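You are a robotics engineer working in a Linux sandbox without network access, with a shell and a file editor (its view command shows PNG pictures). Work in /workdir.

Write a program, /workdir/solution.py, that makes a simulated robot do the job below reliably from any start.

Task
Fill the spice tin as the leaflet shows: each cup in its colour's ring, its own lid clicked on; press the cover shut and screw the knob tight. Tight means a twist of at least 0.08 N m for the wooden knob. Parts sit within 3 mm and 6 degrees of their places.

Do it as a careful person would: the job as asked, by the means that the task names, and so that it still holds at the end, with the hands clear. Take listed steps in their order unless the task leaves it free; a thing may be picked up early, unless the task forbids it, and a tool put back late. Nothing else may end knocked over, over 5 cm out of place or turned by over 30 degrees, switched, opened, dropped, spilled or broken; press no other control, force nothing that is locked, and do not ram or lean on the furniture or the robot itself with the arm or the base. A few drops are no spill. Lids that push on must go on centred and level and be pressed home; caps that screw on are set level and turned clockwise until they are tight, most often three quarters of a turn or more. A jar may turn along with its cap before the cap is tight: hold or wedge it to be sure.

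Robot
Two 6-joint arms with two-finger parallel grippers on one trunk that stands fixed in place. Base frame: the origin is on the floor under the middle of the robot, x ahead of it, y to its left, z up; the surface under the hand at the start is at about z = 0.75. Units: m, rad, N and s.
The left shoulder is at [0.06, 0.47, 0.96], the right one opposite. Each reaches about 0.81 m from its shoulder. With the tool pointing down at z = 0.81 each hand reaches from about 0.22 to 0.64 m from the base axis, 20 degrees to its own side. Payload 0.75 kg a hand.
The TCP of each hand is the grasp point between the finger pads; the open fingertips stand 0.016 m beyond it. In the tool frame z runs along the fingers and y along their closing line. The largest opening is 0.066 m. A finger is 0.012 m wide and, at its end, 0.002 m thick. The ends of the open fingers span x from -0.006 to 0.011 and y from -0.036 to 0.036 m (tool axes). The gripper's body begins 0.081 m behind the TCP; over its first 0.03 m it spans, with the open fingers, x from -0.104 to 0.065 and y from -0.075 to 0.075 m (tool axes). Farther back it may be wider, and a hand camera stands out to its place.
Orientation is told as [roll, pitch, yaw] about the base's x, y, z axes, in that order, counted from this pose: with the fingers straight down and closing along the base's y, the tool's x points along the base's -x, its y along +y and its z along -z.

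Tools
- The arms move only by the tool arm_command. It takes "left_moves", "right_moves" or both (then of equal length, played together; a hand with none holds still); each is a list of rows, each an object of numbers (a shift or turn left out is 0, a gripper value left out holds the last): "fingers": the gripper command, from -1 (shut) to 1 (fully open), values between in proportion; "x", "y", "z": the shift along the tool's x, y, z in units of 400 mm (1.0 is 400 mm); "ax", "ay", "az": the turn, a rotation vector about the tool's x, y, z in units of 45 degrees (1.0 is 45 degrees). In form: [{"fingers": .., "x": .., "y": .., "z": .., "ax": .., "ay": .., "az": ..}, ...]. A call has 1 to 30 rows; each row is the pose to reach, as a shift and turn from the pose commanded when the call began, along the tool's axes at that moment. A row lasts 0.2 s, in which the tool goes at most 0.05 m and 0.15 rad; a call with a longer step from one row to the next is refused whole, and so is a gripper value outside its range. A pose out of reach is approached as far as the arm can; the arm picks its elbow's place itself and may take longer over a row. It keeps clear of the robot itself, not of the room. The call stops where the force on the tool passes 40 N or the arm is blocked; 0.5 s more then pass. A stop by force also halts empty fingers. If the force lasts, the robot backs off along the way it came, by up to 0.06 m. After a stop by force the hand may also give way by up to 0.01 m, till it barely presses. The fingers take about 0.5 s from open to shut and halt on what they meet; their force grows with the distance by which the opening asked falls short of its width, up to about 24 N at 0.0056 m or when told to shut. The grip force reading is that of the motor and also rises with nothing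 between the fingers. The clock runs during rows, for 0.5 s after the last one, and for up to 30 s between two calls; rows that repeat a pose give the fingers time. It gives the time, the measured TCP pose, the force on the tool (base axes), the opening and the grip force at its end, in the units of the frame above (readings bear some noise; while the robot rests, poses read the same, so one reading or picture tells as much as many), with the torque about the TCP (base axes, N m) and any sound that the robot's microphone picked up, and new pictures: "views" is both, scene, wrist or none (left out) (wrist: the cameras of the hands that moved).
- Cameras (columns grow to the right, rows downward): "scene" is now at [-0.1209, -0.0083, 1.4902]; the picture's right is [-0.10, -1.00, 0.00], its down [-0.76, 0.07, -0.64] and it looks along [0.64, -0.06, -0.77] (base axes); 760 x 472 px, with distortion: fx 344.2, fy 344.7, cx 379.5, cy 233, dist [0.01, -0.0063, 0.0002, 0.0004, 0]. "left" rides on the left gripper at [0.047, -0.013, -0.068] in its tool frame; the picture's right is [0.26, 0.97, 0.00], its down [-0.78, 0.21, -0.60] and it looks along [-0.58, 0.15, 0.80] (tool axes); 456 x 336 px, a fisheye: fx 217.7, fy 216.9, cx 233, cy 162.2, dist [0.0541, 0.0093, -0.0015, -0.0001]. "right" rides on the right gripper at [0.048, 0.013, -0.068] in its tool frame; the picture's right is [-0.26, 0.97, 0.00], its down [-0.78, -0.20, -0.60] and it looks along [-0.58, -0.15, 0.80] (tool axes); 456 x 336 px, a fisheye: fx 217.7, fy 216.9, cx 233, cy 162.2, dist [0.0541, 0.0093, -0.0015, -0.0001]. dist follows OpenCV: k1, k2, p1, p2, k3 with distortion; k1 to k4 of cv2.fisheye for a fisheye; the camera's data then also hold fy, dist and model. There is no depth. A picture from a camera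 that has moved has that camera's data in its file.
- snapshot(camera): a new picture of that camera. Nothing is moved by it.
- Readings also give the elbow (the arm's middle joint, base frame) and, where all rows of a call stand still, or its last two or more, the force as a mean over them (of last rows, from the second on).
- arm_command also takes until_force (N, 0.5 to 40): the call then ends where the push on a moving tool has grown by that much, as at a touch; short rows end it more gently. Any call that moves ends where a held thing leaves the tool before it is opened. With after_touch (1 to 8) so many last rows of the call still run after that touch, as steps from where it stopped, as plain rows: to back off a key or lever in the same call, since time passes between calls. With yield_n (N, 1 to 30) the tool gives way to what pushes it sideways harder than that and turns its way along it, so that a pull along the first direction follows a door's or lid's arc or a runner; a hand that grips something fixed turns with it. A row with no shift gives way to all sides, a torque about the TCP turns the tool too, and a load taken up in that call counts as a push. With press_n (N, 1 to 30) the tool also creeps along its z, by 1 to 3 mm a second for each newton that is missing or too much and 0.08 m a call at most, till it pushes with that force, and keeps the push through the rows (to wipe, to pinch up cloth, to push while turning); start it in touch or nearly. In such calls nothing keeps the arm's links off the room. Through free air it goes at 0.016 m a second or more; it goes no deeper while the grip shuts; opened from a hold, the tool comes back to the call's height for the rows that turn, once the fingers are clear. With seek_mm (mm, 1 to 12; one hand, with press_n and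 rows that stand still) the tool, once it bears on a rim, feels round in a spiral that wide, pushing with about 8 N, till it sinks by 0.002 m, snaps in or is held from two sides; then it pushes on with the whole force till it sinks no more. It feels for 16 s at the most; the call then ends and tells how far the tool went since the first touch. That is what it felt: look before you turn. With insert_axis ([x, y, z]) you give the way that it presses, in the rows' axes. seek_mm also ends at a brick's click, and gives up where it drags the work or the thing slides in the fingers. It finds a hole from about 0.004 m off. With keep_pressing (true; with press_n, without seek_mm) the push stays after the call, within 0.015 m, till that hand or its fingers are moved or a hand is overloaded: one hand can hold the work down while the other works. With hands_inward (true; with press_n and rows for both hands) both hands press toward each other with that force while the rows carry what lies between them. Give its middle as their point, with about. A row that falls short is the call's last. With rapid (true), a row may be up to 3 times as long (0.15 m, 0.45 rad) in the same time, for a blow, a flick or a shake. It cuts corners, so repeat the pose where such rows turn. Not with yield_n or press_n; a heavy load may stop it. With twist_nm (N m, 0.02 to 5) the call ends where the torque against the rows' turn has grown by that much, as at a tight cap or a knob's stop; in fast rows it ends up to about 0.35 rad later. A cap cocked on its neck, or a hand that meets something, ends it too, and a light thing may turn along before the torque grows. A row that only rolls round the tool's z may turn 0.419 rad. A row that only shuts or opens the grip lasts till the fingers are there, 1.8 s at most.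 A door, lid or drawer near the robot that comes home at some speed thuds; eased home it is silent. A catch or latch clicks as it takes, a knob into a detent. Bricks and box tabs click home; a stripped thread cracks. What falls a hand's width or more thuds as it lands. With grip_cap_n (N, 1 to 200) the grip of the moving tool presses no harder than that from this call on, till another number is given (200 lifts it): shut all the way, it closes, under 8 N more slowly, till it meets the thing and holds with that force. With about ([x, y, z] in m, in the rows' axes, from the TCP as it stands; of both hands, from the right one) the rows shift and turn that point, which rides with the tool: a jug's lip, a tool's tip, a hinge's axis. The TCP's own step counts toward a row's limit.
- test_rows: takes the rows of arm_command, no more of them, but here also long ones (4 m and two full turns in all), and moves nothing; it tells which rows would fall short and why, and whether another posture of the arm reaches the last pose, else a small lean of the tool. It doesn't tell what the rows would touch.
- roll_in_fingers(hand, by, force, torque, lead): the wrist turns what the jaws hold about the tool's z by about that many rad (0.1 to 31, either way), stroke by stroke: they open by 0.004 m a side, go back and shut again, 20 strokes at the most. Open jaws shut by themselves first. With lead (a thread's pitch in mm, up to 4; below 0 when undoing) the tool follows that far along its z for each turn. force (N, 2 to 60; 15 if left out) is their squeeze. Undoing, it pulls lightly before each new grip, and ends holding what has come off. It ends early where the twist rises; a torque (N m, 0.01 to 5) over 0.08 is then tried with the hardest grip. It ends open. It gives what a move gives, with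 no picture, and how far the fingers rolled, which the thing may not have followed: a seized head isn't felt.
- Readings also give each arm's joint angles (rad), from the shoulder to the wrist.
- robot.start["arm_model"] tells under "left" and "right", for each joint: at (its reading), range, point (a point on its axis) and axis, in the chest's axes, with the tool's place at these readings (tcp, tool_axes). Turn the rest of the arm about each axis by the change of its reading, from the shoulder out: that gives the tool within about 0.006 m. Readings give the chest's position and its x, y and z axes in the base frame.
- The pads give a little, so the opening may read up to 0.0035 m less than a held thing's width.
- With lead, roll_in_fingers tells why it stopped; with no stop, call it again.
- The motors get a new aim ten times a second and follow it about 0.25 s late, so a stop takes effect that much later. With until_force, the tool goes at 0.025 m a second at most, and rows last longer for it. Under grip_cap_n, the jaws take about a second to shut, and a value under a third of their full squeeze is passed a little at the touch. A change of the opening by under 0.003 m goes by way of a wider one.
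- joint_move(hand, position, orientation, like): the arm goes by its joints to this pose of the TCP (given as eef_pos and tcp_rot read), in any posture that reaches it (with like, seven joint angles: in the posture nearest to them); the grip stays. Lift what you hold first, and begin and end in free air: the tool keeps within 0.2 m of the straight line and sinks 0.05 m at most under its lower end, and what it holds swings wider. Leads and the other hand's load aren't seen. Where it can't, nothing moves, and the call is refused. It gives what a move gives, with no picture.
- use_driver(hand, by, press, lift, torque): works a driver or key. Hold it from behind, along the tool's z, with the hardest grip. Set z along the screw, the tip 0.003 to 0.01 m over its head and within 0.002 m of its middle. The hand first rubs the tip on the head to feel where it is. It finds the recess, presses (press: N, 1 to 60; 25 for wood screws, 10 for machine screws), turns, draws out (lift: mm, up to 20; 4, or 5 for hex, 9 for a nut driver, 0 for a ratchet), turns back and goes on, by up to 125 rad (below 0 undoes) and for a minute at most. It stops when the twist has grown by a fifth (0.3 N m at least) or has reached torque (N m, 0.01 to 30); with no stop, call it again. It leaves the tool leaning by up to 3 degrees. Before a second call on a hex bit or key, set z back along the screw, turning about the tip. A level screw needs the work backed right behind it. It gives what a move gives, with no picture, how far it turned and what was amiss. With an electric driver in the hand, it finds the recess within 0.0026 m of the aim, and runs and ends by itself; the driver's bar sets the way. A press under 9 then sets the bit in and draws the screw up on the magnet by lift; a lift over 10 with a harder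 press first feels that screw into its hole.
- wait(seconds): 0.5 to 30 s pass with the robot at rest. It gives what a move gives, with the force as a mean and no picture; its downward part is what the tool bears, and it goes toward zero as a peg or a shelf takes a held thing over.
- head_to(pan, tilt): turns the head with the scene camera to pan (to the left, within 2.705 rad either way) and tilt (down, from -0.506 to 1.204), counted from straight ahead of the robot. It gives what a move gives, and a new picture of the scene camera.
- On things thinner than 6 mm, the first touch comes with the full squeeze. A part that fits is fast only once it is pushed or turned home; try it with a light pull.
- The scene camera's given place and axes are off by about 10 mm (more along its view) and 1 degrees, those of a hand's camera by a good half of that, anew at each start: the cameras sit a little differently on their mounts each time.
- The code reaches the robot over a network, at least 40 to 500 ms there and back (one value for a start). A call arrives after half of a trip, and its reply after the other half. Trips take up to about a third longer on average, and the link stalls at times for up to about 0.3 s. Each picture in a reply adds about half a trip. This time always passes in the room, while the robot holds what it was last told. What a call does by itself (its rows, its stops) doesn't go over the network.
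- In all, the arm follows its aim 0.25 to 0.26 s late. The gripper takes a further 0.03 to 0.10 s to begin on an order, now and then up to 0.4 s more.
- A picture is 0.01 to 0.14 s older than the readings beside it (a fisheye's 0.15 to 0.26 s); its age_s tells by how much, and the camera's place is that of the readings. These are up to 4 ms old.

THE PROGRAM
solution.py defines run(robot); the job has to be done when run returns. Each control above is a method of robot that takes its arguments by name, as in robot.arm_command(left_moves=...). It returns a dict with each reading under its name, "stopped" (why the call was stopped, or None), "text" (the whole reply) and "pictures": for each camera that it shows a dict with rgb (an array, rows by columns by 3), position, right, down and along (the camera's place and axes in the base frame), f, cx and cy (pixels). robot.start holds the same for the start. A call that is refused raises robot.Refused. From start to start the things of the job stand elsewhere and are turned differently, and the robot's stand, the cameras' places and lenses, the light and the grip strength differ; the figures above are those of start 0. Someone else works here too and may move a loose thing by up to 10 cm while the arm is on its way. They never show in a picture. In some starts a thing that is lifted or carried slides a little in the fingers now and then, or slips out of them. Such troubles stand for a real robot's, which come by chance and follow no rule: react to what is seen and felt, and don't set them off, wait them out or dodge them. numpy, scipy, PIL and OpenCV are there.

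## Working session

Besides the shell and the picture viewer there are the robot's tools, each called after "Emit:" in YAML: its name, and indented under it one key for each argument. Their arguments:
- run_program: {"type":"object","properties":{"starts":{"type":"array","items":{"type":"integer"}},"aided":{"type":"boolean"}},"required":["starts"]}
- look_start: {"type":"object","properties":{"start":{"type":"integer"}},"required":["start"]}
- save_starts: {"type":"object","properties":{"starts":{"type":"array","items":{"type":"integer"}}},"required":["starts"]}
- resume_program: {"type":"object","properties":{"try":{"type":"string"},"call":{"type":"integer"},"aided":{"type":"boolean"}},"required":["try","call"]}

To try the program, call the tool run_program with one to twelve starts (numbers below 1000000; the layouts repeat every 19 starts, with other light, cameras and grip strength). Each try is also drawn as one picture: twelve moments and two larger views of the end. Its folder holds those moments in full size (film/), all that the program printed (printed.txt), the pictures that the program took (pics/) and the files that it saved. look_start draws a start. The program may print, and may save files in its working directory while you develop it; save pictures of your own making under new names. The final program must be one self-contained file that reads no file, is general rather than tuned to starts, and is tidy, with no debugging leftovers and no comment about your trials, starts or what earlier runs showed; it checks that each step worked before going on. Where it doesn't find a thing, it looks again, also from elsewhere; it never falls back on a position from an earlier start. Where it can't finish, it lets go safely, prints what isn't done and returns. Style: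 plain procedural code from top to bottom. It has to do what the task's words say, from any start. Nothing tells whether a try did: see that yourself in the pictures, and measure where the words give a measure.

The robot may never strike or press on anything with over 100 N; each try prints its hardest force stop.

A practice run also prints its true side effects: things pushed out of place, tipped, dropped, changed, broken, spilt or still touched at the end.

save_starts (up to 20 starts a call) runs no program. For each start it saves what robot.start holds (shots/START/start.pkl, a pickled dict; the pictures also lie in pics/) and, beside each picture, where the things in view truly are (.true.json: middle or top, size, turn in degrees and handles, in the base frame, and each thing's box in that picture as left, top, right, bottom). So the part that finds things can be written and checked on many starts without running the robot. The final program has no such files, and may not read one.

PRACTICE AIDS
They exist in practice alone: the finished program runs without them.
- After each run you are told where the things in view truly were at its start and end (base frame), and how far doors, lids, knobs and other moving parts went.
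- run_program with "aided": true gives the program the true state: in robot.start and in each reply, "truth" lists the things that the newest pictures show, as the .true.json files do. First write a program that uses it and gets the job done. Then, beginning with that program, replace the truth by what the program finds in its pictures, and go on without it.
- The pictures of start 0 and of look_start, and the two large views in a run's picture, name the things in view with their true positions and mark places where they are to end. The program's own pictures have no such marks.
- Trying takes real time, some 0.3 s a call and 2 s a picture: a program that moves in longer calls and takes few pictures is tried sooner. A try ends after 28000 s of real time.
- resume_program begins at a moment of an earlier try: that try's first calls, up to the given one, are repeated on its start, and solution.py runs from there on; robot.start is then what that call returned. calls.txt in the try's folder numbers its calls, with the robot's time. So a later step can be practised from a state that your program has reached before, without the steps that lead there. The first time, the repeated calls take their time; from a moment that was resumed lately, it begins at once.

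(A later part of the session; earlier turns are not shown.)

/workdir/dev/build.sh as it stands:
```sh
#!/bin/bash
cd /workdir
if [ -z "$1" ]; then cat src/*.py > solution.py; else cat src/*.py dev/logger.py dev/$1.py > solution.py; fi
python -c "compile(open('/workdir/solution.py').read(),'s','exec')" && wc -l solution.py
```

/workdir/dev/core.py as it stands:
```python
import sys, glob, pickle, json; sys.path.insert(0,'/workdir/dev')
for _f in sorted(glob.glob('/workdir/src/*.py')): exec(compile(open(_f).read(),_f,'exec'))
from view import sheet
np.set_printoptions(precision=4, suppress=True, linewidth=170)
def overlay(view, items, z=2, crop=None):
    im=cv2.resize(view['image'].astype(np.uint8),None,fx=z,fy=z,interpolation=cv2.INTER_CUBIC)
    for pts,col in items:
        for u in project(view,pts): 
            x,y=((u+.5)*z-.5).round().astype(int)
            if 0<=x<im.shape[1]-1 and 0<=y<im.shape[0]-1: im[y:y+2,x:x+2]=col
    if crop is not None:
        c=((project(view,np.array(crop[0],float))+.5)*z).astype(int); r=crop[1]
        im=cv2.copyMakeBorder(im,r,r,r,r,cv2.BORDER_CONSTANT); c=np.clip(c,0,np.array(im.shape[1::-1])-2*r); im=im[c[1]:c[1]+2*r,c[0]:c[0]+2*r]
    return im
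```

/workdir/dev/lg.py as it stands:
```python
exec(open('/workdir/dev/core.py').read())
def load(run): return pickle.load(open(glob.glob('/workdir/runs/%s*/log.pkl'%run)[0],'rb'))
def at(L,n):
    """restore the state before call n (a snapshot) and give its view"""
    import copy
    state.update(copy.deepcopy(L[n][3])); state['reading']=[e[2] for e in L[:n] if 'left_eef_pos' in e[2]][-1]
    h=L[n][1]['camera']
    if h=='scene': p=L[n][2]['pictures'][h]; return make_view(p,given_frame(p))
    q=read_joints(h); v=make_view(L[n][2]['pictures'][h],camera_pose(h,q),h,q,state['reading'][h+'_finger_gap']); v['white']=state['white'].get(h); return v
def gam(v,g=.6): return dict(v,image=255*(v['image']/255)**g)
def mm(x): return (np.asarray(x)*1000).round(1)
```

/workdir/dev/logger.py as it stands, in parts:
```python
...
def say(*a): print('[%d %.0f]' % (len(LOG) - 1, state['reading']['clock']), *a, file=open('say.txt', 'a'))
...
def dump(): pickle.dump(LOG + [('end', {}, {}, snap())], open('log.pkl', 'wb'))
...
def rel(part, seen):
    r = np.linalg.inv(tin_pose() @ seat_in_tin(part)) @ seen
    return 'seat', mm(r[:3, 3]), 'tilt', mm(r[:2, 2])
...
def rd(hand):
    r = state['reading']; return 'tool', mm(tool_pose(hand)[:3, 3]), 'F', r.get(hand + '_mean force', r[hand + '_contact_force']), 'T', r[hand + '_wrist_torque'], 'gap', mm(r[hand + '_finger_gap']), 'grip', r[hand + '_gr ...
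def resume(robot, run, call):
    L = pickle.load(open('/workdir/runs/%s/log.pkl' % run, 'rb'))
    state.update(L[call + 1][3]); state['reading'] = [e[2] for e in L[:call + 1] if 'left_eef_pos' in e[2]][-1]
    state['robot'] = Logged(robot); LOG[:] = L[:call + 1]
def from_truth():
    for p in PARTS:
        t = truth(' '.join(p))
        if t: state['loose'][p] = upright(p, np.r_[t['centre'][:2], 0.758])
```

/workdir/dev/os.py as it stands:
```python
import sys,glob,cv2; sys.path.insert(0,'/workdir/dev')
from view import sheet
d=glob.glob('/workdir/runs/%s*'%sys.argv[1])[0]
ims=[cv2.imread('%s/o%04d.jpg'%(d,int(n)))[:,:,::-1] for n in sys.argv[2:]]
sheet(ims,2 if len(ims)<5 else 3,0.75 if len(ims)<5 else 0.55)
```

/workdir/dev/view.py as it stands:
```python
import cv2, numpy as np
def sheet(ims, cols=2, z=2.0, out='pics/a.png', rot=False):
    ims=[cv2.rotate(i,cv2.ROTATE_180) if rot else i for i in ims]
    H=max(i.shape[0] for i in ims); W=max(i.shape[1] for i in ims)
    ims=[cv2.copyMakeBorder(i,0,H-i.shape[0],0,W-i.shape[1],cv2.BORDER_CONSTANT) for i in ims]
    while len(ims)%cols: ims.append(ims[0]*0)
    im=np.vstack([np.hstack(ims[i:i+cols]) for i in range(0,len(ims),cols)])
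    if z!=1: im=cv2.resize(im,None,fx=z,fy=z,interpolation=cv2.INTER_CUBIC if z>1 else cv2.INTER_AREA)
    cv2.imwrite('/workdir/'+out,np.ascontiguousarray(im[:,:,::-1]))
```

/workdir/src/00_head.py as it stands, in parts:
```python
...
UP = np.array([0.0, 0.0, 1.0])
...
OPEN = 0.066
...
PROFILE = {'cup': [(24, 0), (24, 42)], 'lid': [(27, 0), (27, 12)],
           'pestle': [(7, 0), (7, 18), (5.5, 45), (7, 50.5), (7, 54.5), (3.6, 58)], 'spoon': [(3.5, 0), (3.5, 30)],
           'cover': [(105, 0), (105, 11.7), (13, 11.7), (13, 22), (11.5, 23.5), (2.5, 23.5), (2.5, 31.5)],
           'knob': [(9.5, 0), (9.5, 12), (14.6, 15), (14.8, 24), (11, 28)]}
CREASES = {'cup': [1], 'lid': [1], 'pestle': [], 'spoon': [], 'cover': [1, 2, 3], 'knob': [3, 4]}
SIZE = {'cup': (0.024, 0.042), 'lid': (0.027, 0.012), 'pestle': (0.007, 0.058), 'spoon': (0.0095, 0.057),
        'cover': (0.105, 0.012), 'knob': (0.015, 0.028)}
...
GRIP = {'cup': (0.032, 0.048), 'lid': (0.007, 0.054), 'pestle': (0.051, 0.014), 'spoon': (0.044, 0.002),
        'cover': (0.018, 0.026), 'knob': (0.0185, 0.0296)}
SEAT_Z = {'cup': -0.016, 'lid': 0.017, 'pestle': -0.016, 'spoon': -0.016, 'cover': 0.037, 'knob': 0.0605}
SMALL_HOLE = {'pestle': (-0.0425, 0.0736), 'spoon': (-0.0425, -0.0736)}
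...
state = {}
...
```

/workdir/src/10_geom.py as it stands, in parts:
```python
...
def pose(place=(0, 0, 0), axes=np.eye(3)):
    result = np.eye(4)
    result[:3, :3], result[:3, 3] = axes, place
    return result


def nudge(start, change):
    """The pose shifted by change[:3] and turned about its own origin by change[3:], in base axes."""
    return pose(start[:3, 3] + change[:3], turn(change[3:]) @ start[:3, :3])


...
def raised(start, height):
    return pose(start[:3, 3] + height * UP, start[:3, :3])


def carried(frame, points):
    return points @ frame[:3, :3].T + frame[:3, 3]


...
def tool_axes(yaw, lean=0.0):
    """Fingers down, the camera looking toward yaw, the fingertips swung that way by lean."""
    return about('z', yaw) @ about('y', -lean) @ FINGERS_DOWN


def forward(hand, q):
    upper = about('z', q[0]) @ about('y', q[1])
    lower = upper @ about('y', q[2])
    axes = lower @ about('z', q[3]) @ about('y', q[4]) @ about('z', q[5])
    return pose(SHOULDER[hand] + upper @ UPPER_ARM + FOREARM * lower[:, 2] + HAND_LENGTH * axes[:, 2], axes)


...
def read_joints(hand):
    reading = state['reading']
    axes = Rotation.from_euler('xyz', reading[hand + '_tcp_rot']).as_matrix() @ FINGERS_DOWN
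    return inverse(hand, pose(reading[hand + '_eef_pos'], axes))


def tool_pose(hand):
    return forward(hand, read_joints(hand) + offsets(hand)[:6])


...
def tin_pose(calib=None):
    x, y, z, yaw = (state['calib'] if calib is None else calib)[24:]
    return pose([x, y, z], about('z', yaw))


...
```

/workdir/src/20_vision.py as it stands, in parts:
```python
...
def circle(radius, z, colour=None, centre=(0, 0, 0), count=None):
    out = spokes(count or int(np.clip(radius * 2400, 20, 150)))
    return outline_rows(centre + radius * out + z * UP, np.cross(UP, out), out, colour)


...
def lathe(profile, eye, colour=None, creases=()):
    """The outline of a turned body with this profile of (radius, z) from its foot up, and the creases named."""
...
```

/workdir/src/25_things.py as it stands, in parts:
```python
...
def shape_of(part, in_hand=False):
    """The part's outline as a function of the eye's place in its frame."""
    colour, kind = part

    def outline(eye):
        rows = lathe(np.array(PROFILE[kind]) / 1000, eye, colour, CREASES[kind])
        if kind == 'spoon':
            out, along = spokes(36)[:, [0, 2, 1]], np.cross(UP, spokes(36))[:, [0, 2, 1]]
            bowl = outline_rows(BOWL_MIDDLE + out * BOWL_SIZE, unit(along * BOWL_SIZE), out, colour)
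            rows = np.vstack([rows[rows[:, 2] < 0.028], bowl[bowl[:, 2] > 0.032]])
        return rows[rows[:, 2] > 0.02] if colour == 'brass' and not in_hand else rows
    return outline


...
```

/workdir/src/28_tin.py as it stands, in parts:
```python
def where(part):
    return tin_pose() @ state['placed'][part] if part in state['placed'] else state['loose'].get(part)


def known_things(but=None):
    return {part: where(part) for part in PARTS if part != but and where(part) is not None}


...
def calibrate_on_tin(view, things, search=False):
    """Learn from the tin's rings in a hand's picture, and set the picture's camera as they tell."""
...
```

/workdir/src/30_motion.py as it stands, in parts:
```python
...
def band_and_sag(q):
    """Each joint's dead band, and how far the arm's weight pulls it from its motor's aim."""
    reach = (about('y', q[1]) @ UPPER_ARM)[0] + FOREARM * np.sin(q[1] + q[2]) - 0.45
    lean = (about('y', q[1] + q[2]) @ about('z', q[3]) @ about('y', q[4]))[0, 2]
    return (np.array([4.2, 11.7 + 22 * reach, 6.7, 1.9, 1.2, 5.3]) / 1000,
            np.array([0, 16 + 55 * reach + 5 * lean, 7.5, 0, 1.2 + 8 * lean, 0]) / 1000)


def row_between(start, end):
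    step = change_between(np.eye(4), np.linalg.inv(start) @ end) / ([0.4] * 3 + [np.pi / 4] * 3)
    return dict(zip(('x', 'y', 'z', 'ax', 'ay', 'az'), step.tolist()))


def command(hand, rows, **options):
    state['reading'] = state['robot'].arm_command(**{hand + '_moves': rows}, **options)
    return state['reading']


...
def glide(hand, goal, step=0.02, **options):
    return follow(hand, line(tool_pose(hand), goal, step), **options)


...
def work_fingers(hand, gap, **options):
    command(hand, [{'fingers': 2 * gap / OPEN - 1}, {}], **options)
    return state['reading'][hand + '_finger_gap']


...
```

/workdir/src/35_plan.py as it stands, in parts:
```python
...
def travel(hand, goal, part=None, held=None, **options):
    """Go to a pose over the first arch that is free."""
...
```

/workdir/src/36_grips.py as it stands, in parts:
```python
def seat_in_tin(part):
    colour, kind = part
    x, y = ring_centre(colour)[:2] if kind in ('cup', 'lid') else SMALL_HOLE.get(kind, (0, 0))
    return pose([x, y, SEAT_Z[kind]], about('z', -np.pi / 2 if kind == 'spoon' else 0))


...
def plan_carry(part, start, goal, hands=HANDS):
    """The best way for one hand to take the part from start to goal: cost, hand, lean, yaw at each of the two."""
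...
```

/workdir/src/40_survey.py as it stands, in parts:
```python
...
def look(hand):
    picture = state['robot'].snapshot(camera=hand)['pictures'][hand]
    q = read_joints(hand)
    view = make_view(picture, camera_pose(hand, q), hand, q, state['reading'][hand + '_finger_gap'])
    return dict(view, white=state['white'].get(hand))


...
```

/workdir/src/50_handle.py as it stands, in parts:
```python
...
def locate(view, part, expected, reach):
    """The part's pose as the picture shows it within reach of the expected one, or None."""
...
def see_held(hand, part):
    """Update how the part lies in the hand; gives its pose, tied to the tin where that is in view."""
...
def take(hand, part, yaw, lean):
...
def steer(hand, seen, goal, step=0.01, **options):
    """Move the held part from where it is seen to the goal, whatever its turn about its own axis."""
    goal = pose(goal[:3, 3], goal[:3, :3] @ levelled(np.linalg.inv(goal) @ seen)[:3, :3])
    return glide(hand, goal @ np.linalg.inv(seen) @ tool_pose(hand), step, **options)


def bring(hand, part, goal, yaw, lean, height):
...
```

```bash
cd /workdir && python - <<'E'
s=open('src/25_things.py').read()
s=s.replace("""    colour, kind = part

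    def outline(eye):
        rows = lathe(np.array(PROFILE[kind]) / 1000, eye, colour, CREASES[kind])""","""    colour, kind = part
    tint = None if colour in ('black', 'wooden') and in_hand else colour

    def outline(eye):
        rows = lathe(np.array(PROFILE[kind]) / 1000, eye, tint, CREASES[kind])""")
open('src/25_things.py','w').write(s)
s=open('src/00_head.py').read()
s=s.replace("'cup': -0.016, 'lid': 0.017","'cup': -0.017, 'lid': 0.016")
open('src/00_head.py','w').write(s)
E
cat > dev/e9.py <<'E'
def run(robot):
    try:
        resume(robot, '012_start1', 32); from_truth()
        part = ('yellow', 'cup'); goal = tin_pose() @ seat_in_tin(part)
        cost, hand, lean, y0, y1 = plan_carry(part, where(part), goal)
        say(part, cost, hand, lean, y0, y1)
        take(hand, part, y0, lean); say(*rd(hand))
        seen = bring(hand, part, goal, y1, lean, 0.022)
        for off in ((0.0015, 0), (0, 0.0015), (-0.0025, 0), (0, -0.0025), (0.0035, 0), (0, 0)):
            g = nudge(goal, np.r_[off, 0, 0, 0, 0])
            for _ in range(2):
                steer(hand, seen, raised(g, 0.022)); seen = see_held(hand, part)
            say('DOWN', off); steer(hand, seen, g, 0.004); say(*rd(hand)); seen = see_held(hand, part)
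            if off != (0, 0):
                glide(hand, raised(tool_pose(hand), 0.025 - (seen - goal)[2, 3]), 0.01); seen = see_held(hand, part)
        work_fingers(hand, GRIP[part[1]][1] + 0.006)
        glide(hand, raised(tool_pose(hand), 0.06), gap=None); work_fingers(hand, OPEN)
        view = look(hand); calibrate_on_tin(view, {**known_things(), part: goal}); seen = locate(view, part, goal, 0.004); say(*rel(part, seen))
        state['placed'][part] = seat_in_tin(part)
        part = ('yellow', 'lid'); goal = tin_pose() @ seat_in_tin(part)
        cost, hand, lean, y0, y1 = plan_carry(part, where(part), goal)
        say(part, cost, hand, lean, y0, y1)
        take(hand, part, y0, lean); say(*rd(hand))
        seen = bring(hand, part, goal, y1, lean, 0.014)
        t0 = tool_pose(hand); say(*rd(hand))
        for k in range(1, 9):
            glide(hand, raised(t0, -0.005 * k), 0.01, touching=True); say(k, *rd(hand)); see_held(hand, part)
    finally:
        dump()
E
dev/build.sh e9
```

```text
1119 solution.py
```

Emit:
resume_program:
  try: "012_start1"
  call: 32
  aided: true

```text
start 1: the program crashed; ended at 129 s after 68 calls; force stops 0; side effects: none; picture: runs/013_start1/film.png
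truly, at the start (base frame, m): green spice cup middle [0.31, 0.261, 0.779], turned -139.0 degrees; brown spice cup middle [0.435, 0.419, 0.777], turned 111.0 degrees; yellow spice cup middle [0.39, 0.16, 0.779], turned -90.0 degrees; red spice cup middle [0.23, 0.16, 0.779], turned -90.0 degrees; blue spice cup middle [0.39, 0.34, 0.779], turned -90.0 degrees; orange spice cup middle [0.307, 0.189, 0.779], turned -90.0 degrees; black spice cup middle [0.39, 0.25, 0.779], turned -90.0 degrees; brass spice spoon middle [0.47, 0.34, 0.786], turned -90.0 degrees; brass pestle middle [0.47, 0.16, 0.787], turned -90.0 degrees; green cup lid middle [0.23, -0.23, 0.764], turned -90.0 degrees; brown cup lid middle [0.23, 0.25, 0.764], turned -90.0 degrees; yellow cup lid middle [0.23, -0.39, 0.764], turned -90.0 degrees; red cup lid middle [0.23, -0.31, 0.764], turned -90.0 degrees; blue cup lid middle [0.288, 0.39, 0.764], turned 75.0 degrees; orange cup lid middle [0.23, -0.15, 0.764], turned -90.0 degrees; black cup lid middle [0.457, 0.222, 0.764], turned 8.0 degrees
truly, at the end (base frame, m): green spice cup middle [0.31, 0.261, 0.779], turned -139.0 degrees; brown spice cup middle [0.435, 0.419, 0.777], turned 111.0 degrees; yellow spice cup middle [0.403, 0.019, 0.793], turned 160.0 degrees; red spice cup middle [0.23, 0.16, 0.779], turned -90.0 degrees; blue spice cup middle [0.39, 0.34, 0.779], turned -90.0 degrees; orange spice cup middle [0.307, 0.189, 0.779], turned -90.0 degrees; black spice cup middle [0.39, 0.25, 0.779], turned -90.0 degrees; brass spice spoon middle [0.47, 0.34, 0.786], turned -90.0 degrees; brass pestle middle [0.47, 0.16, 0.787], turned -90.0 degrees; green cup lid middle [0.23, -0.23, 0.764], turned -90.0 degrees; brown cup lid middle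 [0.23, 0.25, 0.764], turned -90.0 degrees; yellow cup lid middle [0.23, -0.39, 0.764], turned -90.0 degrees; red cup lid middle [0.23, -0.31, 0.764], turned -90.0 degrees; blue cup lid middle [0.288, 0.39, 0.764], turned 75.0 degrees; orange cup lid middle [0.23, -0.15, 0.764], turned -90.0 degrees; black cup lid middle [0.457, 0.222, 0.764], turned 8.0 degrees
Traceback (most recent call last):
  File "solution.py", line 1108, in run
    view = look(hand); calibrate_on_tin(view, {**known_things(), part: goal}); seen = locate(view, part, goal, 0.004); say(*rel(part, seen))
                                                                                                                            ~~~^^^^^^^^^^^^
  File "solution.py", line 1068, in rel
    r = np.linalg.inv(tin_pose() @ seat_in_tin(part)) @ seen
        ~~~~~~~~~~~~~~~~~~~~~~~~~~~~~~~~~~~~~~~~~~~~~~^~~~~~
ValueError: matmul: Input operand 1 does not have enough dimensions (has 0, gufunc core with signature (n?,k),(k,m?)->(n?,m?) requires 1)
```

```bash
cd /workdir && d=$(ls -d runs/* | tail -1); grep -v "tin left\|tin right" $d/say.txt; head -40 $d/calls.txt | tail -12 | cut -c1-200
```

```text
[32 67] ('yellow', 'cup') 0.3196736144928081 left 0 -0.7853981633974483 -2.6179938779914944
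[33 71]  travel left [0.392 0.158 0.852] room 32.2 err [-1.9 -2.7  1.4 -3.1 -1.2 -3.5]
[34 71]   locate ('yellow', 'cup') True 0.80 78 moved [ 0.7 -3.3 -1.7] tilt [-13.8  -2.7] vs truth [ 0.4 -3.4 -1.7] 0
[40 78]   in hand True 0.87 62 slid [-0.8  0.3  0.2 11.2 -1.6  0.1] gap 45.3
[40 78]   held seat [-15.5 136.8  72.5] tilt [-1.5  6.3]
[40 78] tool [390.8 155.1 877.4] F [1.2, 0.0, -3.7] T [-0.08, -0.02, -0.02] gap 45.3 grip 33.2
[41 83]  travel left [0.403 0.019 0.88 ] room 12.0 err [ 0.8  0.3  3.8 -2.   1.5  1.5]
[42 83]   in hand True 0.71 51 slid [ 0.2 -0.1 -0.9  9.5 19.2 -0.1] gap 45.3
[42 83]   held seat [-0.2  0.5 79.5] tilt [-11.5 -16.7]
[44 86]   in hand True 0.63 45 slid [-0.2 -0.7  1.2 15.1 34.9 -0.8] gap 45.3
[44 86]   held seat [-0.8 -4.  23.4] tilt [-33.8 -23.3]
[46 87]   in hand True 0.56 30 slid [ -1.4  -0.    1.    2.6 -17.8  -0.3] gap 45.3
[46 87]   held seat [-1.4  1.  17.9] tilt [23.7  4.9]
[48 88]   in hand True 0.72 41 slid [ -1.5  -0.5   1.1  13.9 -20.1  -0.6] gap 45.3
[48 88]   held seat [-0.1  1.1 21.6] tilt [22.3 -1.7]
[50 89]   in hand True 0.66 40 slid [ 0.   0.2 -0.2 -1.2 -1.2  0. ] gap 45.3
[50 89]   held seat [-0.3  0.1 21.8] tilt [ 2.5 -3.6]
[52 90]   in hand True 0.67 41 slid [-0.1 -0.4  0.3  6.1 -0.1 -0.1] gap 45.3
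[52 90]   held seat [-0.5  0.3 20.8] tilt [ 1.9 -6.4]
[54 92]   in hand True 0.69 43 slid [-0.   0.1 -0.1 -2.7 -1.2  0. ] gap 45.3
[54 92]   held seat [ 0.4 -0.4 22.4] tilt [1.8 7.4]
[54 92] DOWN (0.0015, 0)
[55 94] tool [409.7  19.3 819.4] F [1.6, -2.0, 13.2] T [0.48, 0.12, 0.09] gap 45.3 grip 33.1
[56 94]   in hand True 0.72 36 slid [ 3.1  0.9 -2.2 -7.1 38.   1.1] gap 45.3
[56 94]   held seat [ 6.2 -0.4 14.4] tilt [-44.8  -2.2]
[58 96]   in hand True 0.58 31 slid [-1.3 -0.1  1.5 -6.  -4.   0.4] gap 45.3
[58 96]   held seat [ 4.8 -0.5 17.2] tilt [-40.  -3.]
[60 97]   in hand True 0.63 36 slid [ -2.   -0.4   0.9   7.1 -30.7  -0.6] gap 45.3
[60 97]   held seat [-2.5  1.4 19.1] tilt [31.   9.7]
[62 98]   in hand True 0.63 33 slid [  3.4  -1.3  -3.3   7.3 -14.1  -0.3] gap 45.3
[62 98]   held seat [ 1.9  7.7 23.1] tilt [18.1 -3.8]
[62 98] DOWN (0, 0.0015)
[63 100] tool [407.8  20.5 819.2] F [-0.1, 1.8, 12.9] T [0.5, 0.15, 0.07] gap 45.3 grip 33.2
[64 100]   in hand True 0.73 38 slid [-0.8  1.1  2.8 -4.3 59.9  1.2] gap 45.3
[64 100]   held seat [ 4.1  1.1 12.5] tilt [-62.6 -21.7]
[66 102]   in hand True 0.51 28 slid [ -0.7   1.   -0.1 -17.1 -13.3   1. ] gap 45.3
[66 102]   held seat [ 1.5  1.9 13. ] tilt [-53.4 -13. ]
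[68 103]   in hand True 0.62 45 slid [  2.6   0.2  -2.7 -15.1  28.1   2. ] gap 45.3
[68 103]   held seat [-1.2  0.5 26.1] tilt [-36.1   1.6]
[70 104]   in hand True 0.57 39 slid [ 0.4  0.  -0.7  3.7  0.5 -0.4] gap 45.3
[70 104]   held seat [-3.3  1.5 24.5] tilt [ 2.  -4.6]
[70 104] DOWN (-0.0025, 0)
[71 106] tool [404.2  19.2 806.2] F [-0.2, 0.2, 2.2] T [0.05, 0.05, 0.06] gap 45.3 grip 33.3
[72 106]   in hand True 0.60 28 slid [ -2.4   0.3   2.4   0.2 -27.8  -0.2] gap 45.3
[72 106]   held seat [-3. -2.  1.] tilt [24.4 16.5]
[74 108]   in hand True 0.55 33 slid [-0.8 -1.1  0.7 14.4 -7.1 -1.1] gap 45.3
[74 108]   held seat [-5.3 -0.1 17.7] tilt [42.   3.3]
[76 109]   in hand True 0.65 36 slid [ 1.4  0.3 -1.3 -5.  16.4  0.6] gap 45.3
[76 109]   held seat [ 2.9  0.8 24.5] tilt [-12.8  -2.2]
[78 111]   in hand True 0.65 41 slid [-0.1 -0.5  0.3 10.5 -0.5 -1.1] gap 45.3
[78 111]   held seat [-0.8 -1.4 23. ] tilt [  0.9 -14.5]
[78 111] DOWN (0, -0.0025)
[79 113] tool [405.2  17.4 815. ] F [2.2, -3.2, 3.5] T [0.22, 0.13, 0.09] gap 45.3 grip 32.8
[80 113]   in hand True 0.62 34 slid [ -0.9  -0.3   0.6   9.5 -13.4  -0.9] gap 45.3
[80 113]   held seat [-3.1 -3.1 10. ] tilt [17.2  3.6]
[82 114]   in hand True 0.69 40 slid [ 0.3  0.1 -0.1 -7.8  5.7  0.7] gap 45.3
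[82 114]   held seat [-2.7 -1.8 15.9] tilt [13.9  1.7]
[84 115]   in hand True 0.74 43 slid [ -1.1  -0.3   0.9   8.9 -13.6  -0.8] gap 45.3
[84 115]   held seat [ 0.2 -1.5 22.8] tilt [13.   2.7]
[86 117]   in hand True 0.66 35 slid [ -0.8  -0.1   0.6   5.5 -11.1  -0.3] gap 45.3
[86 117]   held seat [ 1.2  2.4 20.8] tilt [20.6 -1.6]
[86 117] DOWN (0.0035, 0)
[87 119] tool [413.8  19.8 819.6] F [2.2, -2.5, 13.8] T [0.51, 0.21, 0.04] gap 45.3 grip 32.7
[88 119]   in hand True 0.75 33 slid [-0.4  0.3  0.9 -1.7 -0.4  0.1] gap 45.3
[88 119]   held seat [ 6.3 -1.4 11.8] tilt [-6.4 10.1]
[90 120]   in hand True 0.67 31 slid [ 1.8  0.4 -1.3 -8.6 23.3  0.9] gap 45.3
[90 120]   held seat [ 6.5  1.4 15.1] tilt [-27.6  -6.9]
[92 121]   in hand True 0.56 35 slid [ -1.2  -0.7   0.3   9.3 -19.2  -0.7] gap 45.3
[92 121]   held seat [-3.1 -0.  21.3] tilt [21.9  6.5]
[94 122]   in hand True 0.70 40 slid [ -0.8   0.2   0.3  -1.2 -12.8  -0.2] gap 45.3
[94 122]   held seat [-0.2  1.4 22.8] tilt [15.4  7.2]
[94 122] DOWN (0, 0)
[95 125] tool [409.7  22.  819.6] F [1.1, -0.5, 13.5] T [0.49, 0.3, 0.0] gap 45.3 grip 33.1
[96 125]   in hand True 0.62 31 slid [ -0.9   0.7   0.7 -11.2 -13.   -0.1] gap 45.3
[96 125]   held seat [ 1.6  0.  11.7] tilt [ 0.7 24.2]
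[100 129]   locate ('yellow', 'cup') False 0.48 42 moved [-6.   4.3  0.8] tilt [179.3  13. ] vs truth [-0.2  4.8 -9.3] 41
29 64.5 s arm_command
30 64.7 s snapshot
31 67.3 s arm_command
32 67.4 s snapshot
33 70.8 s arm_command
34 70.9 s snapshot
35 72.3 s arm_command
36 73.7 s arm_command
37 74.7 s arm_command
38 76.4 s arm_command
39 78.2 s arm_command
40 78.3 s snapshot
```

```bash
cd /workdir && python dev/os.py 013 40 44 54 56 72 100
```

```text
(no output)
```

View /workdir/pics/a.png

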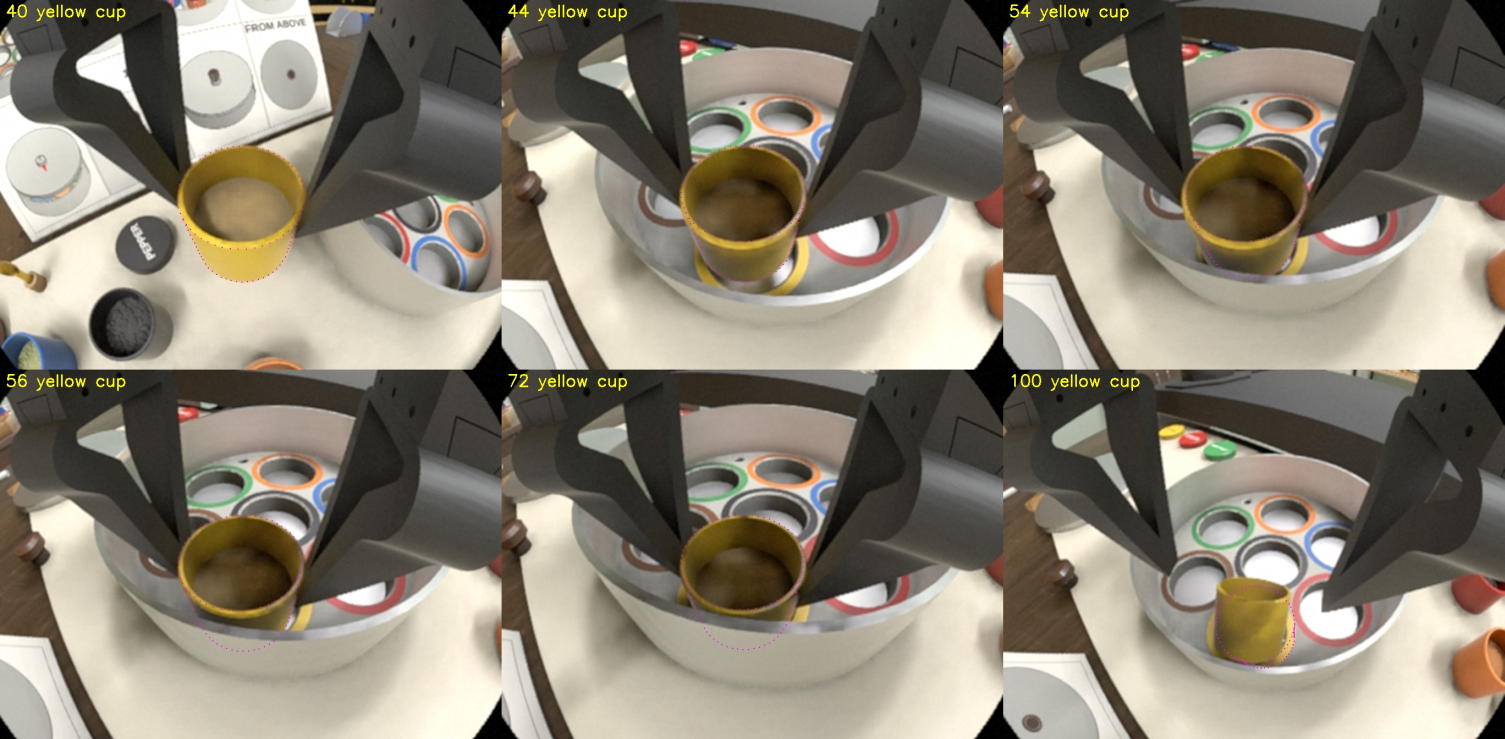

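```bash
cd /workdir && cat > dev/t1.py <<'E'
exec(open('/workdir/dev/lg.py').read())
L=load('013'); ims=[]
for n,ref,part in ((40,42,('yellow','cup')),(42,42,('yellow','cup')),(44,42,('yellow','cup')),(54,42,('yellow','cup'))):
    v=at(L,n); F=tool_pose('left')@L[ref][3]['held']
    rows=np.vstack([shape_of(part,True)(carried(np.linalg.inv(F),v['frame'][:3,3])),circle(.022,.042)])
    ims.append(overlay(v,[(carried(F,rows[:,:3]),(255,0,255))],4,(F[:3,3]+UP*SIZE[part[1]][1]*.7,300))[::-1,::-1])
sheet(ims,2,1)
E
python dev/t1.py
```

```text
(no output)
```

View /workdir/pics/a.png

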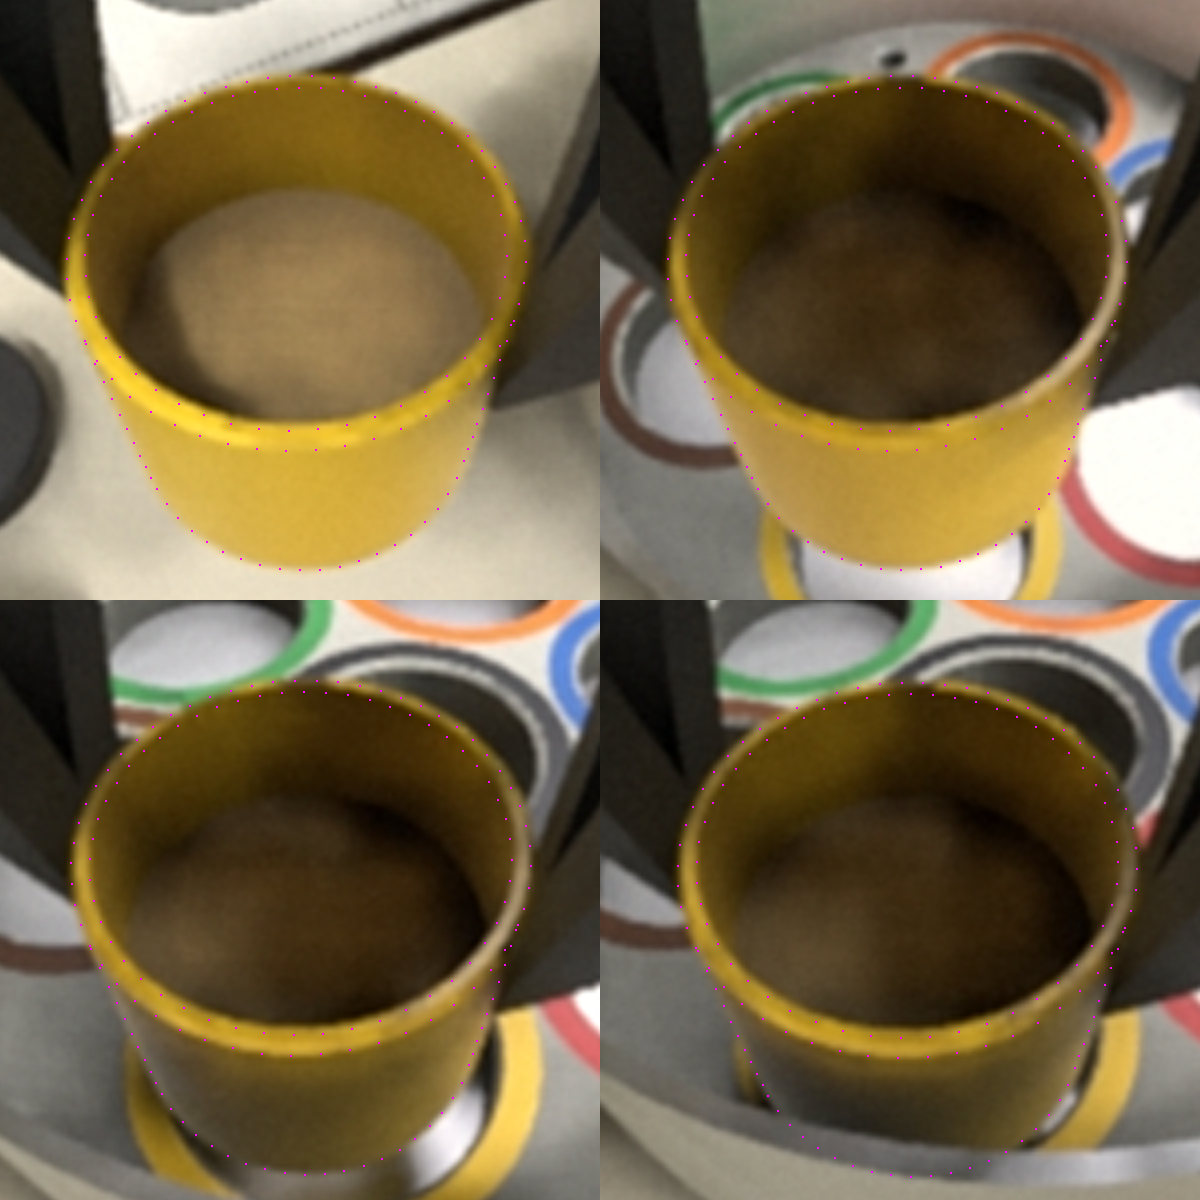

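```bash
cd /workdir && cat > dev/e10.py <<'E'
def run(robot):
    try:
        resume(robot, '012_start1', 32); hand = 'left'
        travel(hand, pose(tin_pose()[:3, 3] + [0, 0, 0.12], tool_axes(-0.9)), gap=OPEN)
        q = read_joints(hand); aim = q - band_and_sag(q)[1] + state['slack'][hand]; D = []
        def go(d, n=2):
            nonlocal aim
            command(hand, [row_between(forward(hand, aim), forward(hand, aim + d))] + [row_between(forward(hand, aim), forward(hand, aim + d))] * (n - 1))
            aim = aim + d; D.append((aim.copy(), read_joints(hand), state['reading']['left_joint angles']))
        for d, k in ((0.004, 10), (-0.004, 14), (0.008, 7), (-0.016, 4), (0.002, 16), (0, 3), (-0.03, 2), (0, 2), (0.03, 2), (0, 2)):
            for _ in range(k): go(d * np.array([1, 1, -1, 1, 1, 1]))
        pickle.dump(D, open('d.pkl', 'wb'))
    finally:
        dump()
E
dev/build.sh e10
```

```text
1104 solution.py
```

Emit:
resume_program:
  try: "012_start1"
  call: 32

```text
start 1: the program ran to its end; ended at 135 s after 63 calls; force stops 0; side effects: none; picture: runs/014_start1/film.png
truly, at the start (base frame, m): green spice cup middle [0.31, 0.261, 0.779], turned -139.0 degrees; brown spice cup middle [0.435, 0.419, 0.777], turned 111.0 degrees; yellow spice cup middle [0.39, 0.16, 0.779], turned -90.0 degrees; red spice cup middle [0.23, 0.16, 0.779], turned -90.0 degrees; blue spice cup middle [0.39, 0.34, 0.779], turned -90.0 degrees; orange spice cup middle [0.307, 0.189, 0.779], turned -90.0 degrees; black spice cup middle [0.39, 0.25, 0.779], turned -90.0 degrees; brass spice spoon middle [0.47, 0.34, 0.786], turned -90.0 degrees; brass pestle middle [0.47, 0.16, 0.787], turned -90.0 degrees; green cup lid middle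 [0.23, -0.23, 0.764], turned -90.0 degrees; brown cup lid middle [0.23, 0.25, 0.764], turned -90.0 degrees; yellow cup lid middle [0.23, -0.39, 0.764], turned -90.0 degrees; red cup lid middle [0.23, -0.31, 0.764], turned -90.0 degrees; blue cup lid middle [0.288, 0.39, 0.764], turned 75.0 degrees; orange cup lid middle [0.23, -0.15, 0.764], turned -90.0 degrees; black cup lid middle [0.457, 0.222, 0.764], turned 8.0 degrees
truly, at the end (base frame, m): green spice cup middle [0.31, 0.261, 0.779], turned -139.0 degrees; brown spice cup middle [0.435, 0.419, 0.777], turned 111.0 degrees; yellow spice cup middle [0.39, 0.16, 0.779], turned -90.0 degrees; red spice cup middle [0.23, 0.16, 0.779], turned -90.0 degrees; blue spice cup middle [0.39, 0.34, 0.779], turned -90.0 degrees; orange spice cup middle [0.307, 0.189, 0.779], turned -90.0 degrees; black spice cup middle [0.39, 0.25, 0.779], turned -90.0 degrees; brass spice spoon middle [0.47, 0.34, 0.786], turned -90.0 degrees; brass pestle middle [0.47, 0.16, 0.787], turned -90.0 degrees; green cup lid middle [0.23, -0.23, 0.764], turned -90.0 degrees; brown cup lid middle [0.23, 0.25, 0.764], turned -90.0 degrees; yellow cup lid middle [0.23, -0.39, 0.764], turned -90.0 degrees; red cup lid middle [0.23, -0.31, 0.764], turned -90.0 degrees; blue cup lid middle [0.288, 0.39, 0.764], turned 75.0 degrees; orange cup lid middle [0.23, -0.15, 0.764], turned -90.0 degrees; black cup lid middle [0.457, 0.222, 0.764], turned 8.0 degrees
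```

```bash
cd /workdir && d=$(ls -d runs/* | tail -1); python - <<E
import pickle,numpy as np
np.set_printoptions(formatter={'float':lambda x:'%6.1f'%x},linewidth=170)
D=pickle.load(open('$d/d.pkl','rb'))
for i,(a,q,j) in enumerate(D): print('%5.0f'%((a[0]-D[0][0][0])*1e3),'aim-q',(a-q)*1e3,'dq',(q-D[max(i-1,0)][1])*1e3)
E
```

```text
    0 aim-q [   5.4   -8.7  -10.8    3.6    0.6   -2.5] dq [   0.0    0.0    0.0    0.0    0.0    0.0]
    4 aim-q [   4.9  -15.0   -3.9    1.3   -3.5   -1.2] dq [   4.5   10.3  -10.8    6.3    8.1    2.7]
    8 aim-q [   3.5  -14.5   -1.5    3.2   -2.5   -2.6] dq [   5.3    3.5   -6.5    2.1    3.0    5.4]
   12 aim-q [   6.1  -14.1   -3.9    0.6   -1.9   -1.0] dq [   1.4    3.6   -1.5    6.6    3.4    2.4]
   16 aim-q [   4.9  -12.6   -4.5    4.5    1.5   -1.2] dq [   5.2    2.5   -3.4    0.1    0.7    4.2]
   20 aim-q [   4.7  -13.5   -5.3    2.0   -0.2   -1.6] dq [   4.2    4.9   -3.2    6.5    5.6    4.4]
   24 aim-q [   6.7  -16.1    0.0   -0.5   -6.3   -0.2] dq [   2.0    6.5   -9.3    6.5   10.1    2.6]
   28 aim-q [   4.6  -11.0   -8.6    2.9    6.6   -1.7] dq [   6.1   -1.1    4.6    0.6   -8.9    5.5]
   32 aim-q [   3.1  -16.7   -0.3    5.5   -3.7   -4.1] dq [   5.5    9.7  -12.3    1.4   14.3    6.5]
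   36 aim-q [   4.6  -18.0    3.4    4.9   -9.2   -3.3] dq [   2.5    5.3   -7.7    4.6    9.5    3.2]
   32 aim-q [  -0.2  -22.6    8.6    2.3   -4.7   -7.5] dq [   0.8    0.6   -1.2   -1.4   -8.6    0.2]
   28 aim-q [  -3.3  -27.3    3.6   -1.5    0.7   -6.0] dq [  -0.9    0.7    9.0   -0.2   -9.3   -5.5]
   24 aim-q [  -7.0  -32.0    9.4   -5.2   -9.4  -10.1] dq [  -0.3    0.7   -1.8   -0.4    6.1    0.1]
   20 aim-q [  -7.3  -35.7   13.5   -2.1  -12.6  -10.4] dq [  -3.7   -0.3   -0.2   -7.1   -0.8   -3.7]
   16 aim-q [  -4.6  -39.6   17.0   -3.3   -9.4   -7.2] dq [  -6.7   -0.1    0.6   -2.8   -7.2   -7.2]
   12 aim-q [  -6.1  -41.9   18.5   -5.0  -13.7   -6.8] dq [  -2.5   -1.7    2.5   -2.3    0.3   -4.4]
    8 aim-q [  -5.4  -38.9    4.2   -3.6    0.9   -6.2] dq [  -4.6   -7.0   18.3   -5.5  -18.5   -4.6]
    4 aim-q [  -3.3  -41.3    5.2   -7.3   -2.1   -4.0] dq [  -6.1   -1.6    3.0   -0.2   -1.1   -6.2]
    0 aim-q [  -6.6  -45.5   10.8   -0.9  -10.6   -6.9] dq [  -0.7    0.2   -1.6  -10.4    4.5   -1.1]
   -4 aim-q [  -7.3  -48.3   17.5   -0.6  -11.1   -8.6] dq [  -3.3   -1.2   -2.7   -4.4   -3.5   -2.3]
   -8 aim-q [  -7.9  -40.6    2.9   -1.0   -3.0   -7.8] dq [  -3.5  -11.7   18.6   -3.6  -12.1   -4.8]
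  -12 aim-q [  -6.3  -41.5    2.4   -5.1   -3.7   -7.1] dq [  -5.5   -3.1    4.5    0.1   -3.2   -4.7]
  -16 aim-q [  -6.9  -44.8    8.5   -6.5   -5.5   -5.7] dq [  -3.4   -0.7   -2.2   -2.5   -2.3   -5.4]
  -20 aim-q [  -7.4  -49.0   13.4   -0.9  -14.1   -6.8] dq [  -3.4    0.2   -0.9   -9.6    4.7   -2.8]
  -12 aim-q [   0.7  -37.9   -1.6    1.2    4.1   -1.1] dq [  -0.2   -3.1    7.0    5.9  -10.3    2.3]
   -4 aim-q [   6.2  -28.2   -1.4   -1.2   -3.8    3.3] dq [   2.6   -1.7   -8.2   10.4   15.9    3.6]
    4 aim-q [   5.1  -23.3   -3.1   -0.3    0.6    3.3] dq [   9.1    3.1   -6.3    7.2    3.6    8.0]
   12 aim-q [   3.4  -13.7  -14.2    5.9    5.4    1.5] dq [   9.7   -1.5    3.0    1.8    3.2    9.8]
   20 aim-q [   4.3   -8.5  -12.8   -0.2    5.9    2.5] dq [   7.0    2.8   -9.4   14.1    7.5    7.0]
   28 aim-q [   1.8  -17.2    2.9    7.5   -5.5    0.7] dq [  10.5   16.7  -23.6    0.2   19.4    9.8]
   36 aim-q [   1.6  -19.2    4.9    4.8   -9.5   -4.4] dq [   8.2   10.0  -10.1   10.7   12.0   13.1]
   20 aim-q [  -8.8  -34.0    7.2    1.5   -3.5  -13.3] dq [  -5.6   -1.2   13.7  -12.6  -22.0   -7.0]
    4 aim-q [  -7.1  -39.8    4.6    2.6   -3.7  -11.2] dq [ -17.7  -10.2   18.6  -17.1  -15.8  -18.1]
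  -12 aim-q [  -5.5  -39.7    3.4   -4.3   -4.4   -9.3] dq [ -17.5  -16.1   17.2   -9.1  -15.4  -17.8]
  -28 aim-q [  -5.6  -34.8   -3.6   -2.2    0.4   -7.9] dq [ -15.9  -20.9   23.0  -18.2  -20.8  -17.5]
  -26 aim-q [  -3.4  -32.4   -5.6   -0.2    2.0   -5.7] dq [  -0.2   -0.4    0.0   -0.0    0.4   -0.1]
  -24 aim-q [  -1.4  -30.6   -9.2    1.8    5.8   -3.7] dq [   0.0    0.2    1.6    0.0   -1.8   -0.0]
  -22 aim-q [   0.8  -29.3   -9.2    0.5    1.2   -1.4] dq [  -0.2    0.7   -1.9    3.3    6.7   -0.3]
  -20 aim-q [   2.7  -28.0   -9.0    2.5    1.6    0.5] dq [   0.1    0.7   -2.3   -0.0    1.6    0.1]
  -18 aim-q [   4.7  -26.0   -4.3   -0.5   -3.7    2.6] dq [   0.1    0.0   -6.7    5.0    7.3   -0.1]
  -16 aim-q [   6.6  -23.2   -7.5    1.2    0.7    2.6] dq [   0.0   -0.8    1.2    0.3   -2.4    2.0]
  -14 aim-q [   5.4  -21.9   -8.5    4.8    5.7    1.3] dq [   3.3    0.7   -1.0   -1.6   -3.0    3.3]
  -12 aim-q [   4.3  -19.1   -6.1    3.7   -4.8    0.0] dq [   3.1   -0.8   -4.4    3.2   12.5    3.3]
  -10 aim-q [   4.5  -18.6   -6.0    5.7   -3.4    0.2] dq [   1.8    1.5   -2.1    0.0    0.6    1.8]
   -8 aim-q [   5.7  -15.2   -9.4   -0.8    1.7    2.0] dq [   0.7   -1.4    1.4    8.4   -3.1    0.2]
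   -6 aim-q [   4.3  -13.3  -11.5    1.1    5.0    0.6] dq [   3.4    0.1    0.1    0.1   -1.3    3.4]
   -4 aim-q [   3.6  -11.1  -14.2    3.1    7.6   -0.1] dq [   2.7   -0.2    0.6    0.0   -0.6    2.7]
   -2 aim-q [   2.8  -11.3  -14.4   -0.6    6.4   -0.6] dq [   2.7    2.1   -1.8    5.7    3.2    2.6]
    0 aim-q [   4.8  -11.7  -10.9   -0.4    3.2    1.2] dq [   0.0    2.4   -5.4    1.8    5.2    0.1]
    2 aim-q [   4.8   -8.5  -14.4    1.2    9.6   -0.7] dq [   2.1   -1.2    1.5    0.5   -4.5    3.9]
    4 aim-q [   4.0  -13.1  -10.1    3.2    1.1   -2.9] dq [   2.7    6.6   -6.3   -0.1   10.6    4.2]
    4 aim-q [   3.7  -14.4   -6.6    3.2   -1.1   -3.3] dq [   0.4    1.3   -3.5    0.0    2.2    0.5]
    4 aim-q [   3.5  -14.7   -6.0    3.2   -1.4   -3.5] dq [   0.2    0.3   -0.6    0.0    0.3    0.2]
    4 aim-q [   3.1  -14.8   -5.8    3.2   -1.5   -3.9] dq [   0.4    0.1   -0.2    0.0    0.1    0.4]
  -26 aim-q [  -6.7  -43.8   12.6   -0.4  -11.6  -16.2] dq [ -20.2   -1.0   11.6  -26.4  -19.9  -17.6]
  -56 aim-q [  -6.3  -37.3    1.7   -0.7   -3.1  -16.8] dq [ -30.4  -36.5   40.9  -29.7  -38.4  -29.4]
  -56 aim-q [  -6.1  -37.0    1.4   -0.7   -3.2  -16.7] dq [  -0.2   -0.3    0.2    0.0    0.1   -0.2]
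  -56 aim-q [  -6.0  -36.7    1.5   -0.7   -3.6  -16.5] dq [  -0.2   -0.3   -0.0    0.0    0.4   -0.2]
  -26 aim-q [   0.7  -18.2    7.5    1.2  -12.0   -2.0] dq [  23.4   11.5  -36.0   28.1   38.5   15.5]
    4 aim-q [  -1.2   -8.9   -9.0    2.7    1.6   -0.1] dq [  31.9   20.7  -13.5   28.5   16.4   28.1]
    4 aim-q [  -1.2   -8.9   -9.0    2.7    1.6   -0.1] dq [   0.0    0.0    0.0    0.0    0.0    0.0]
    4 aim-q [  -1.3   -9.7   -7.8    2.7    1.2   -0.1] dq [   0.1    0.9   -1.3    0.0    0.4    0.1]
```

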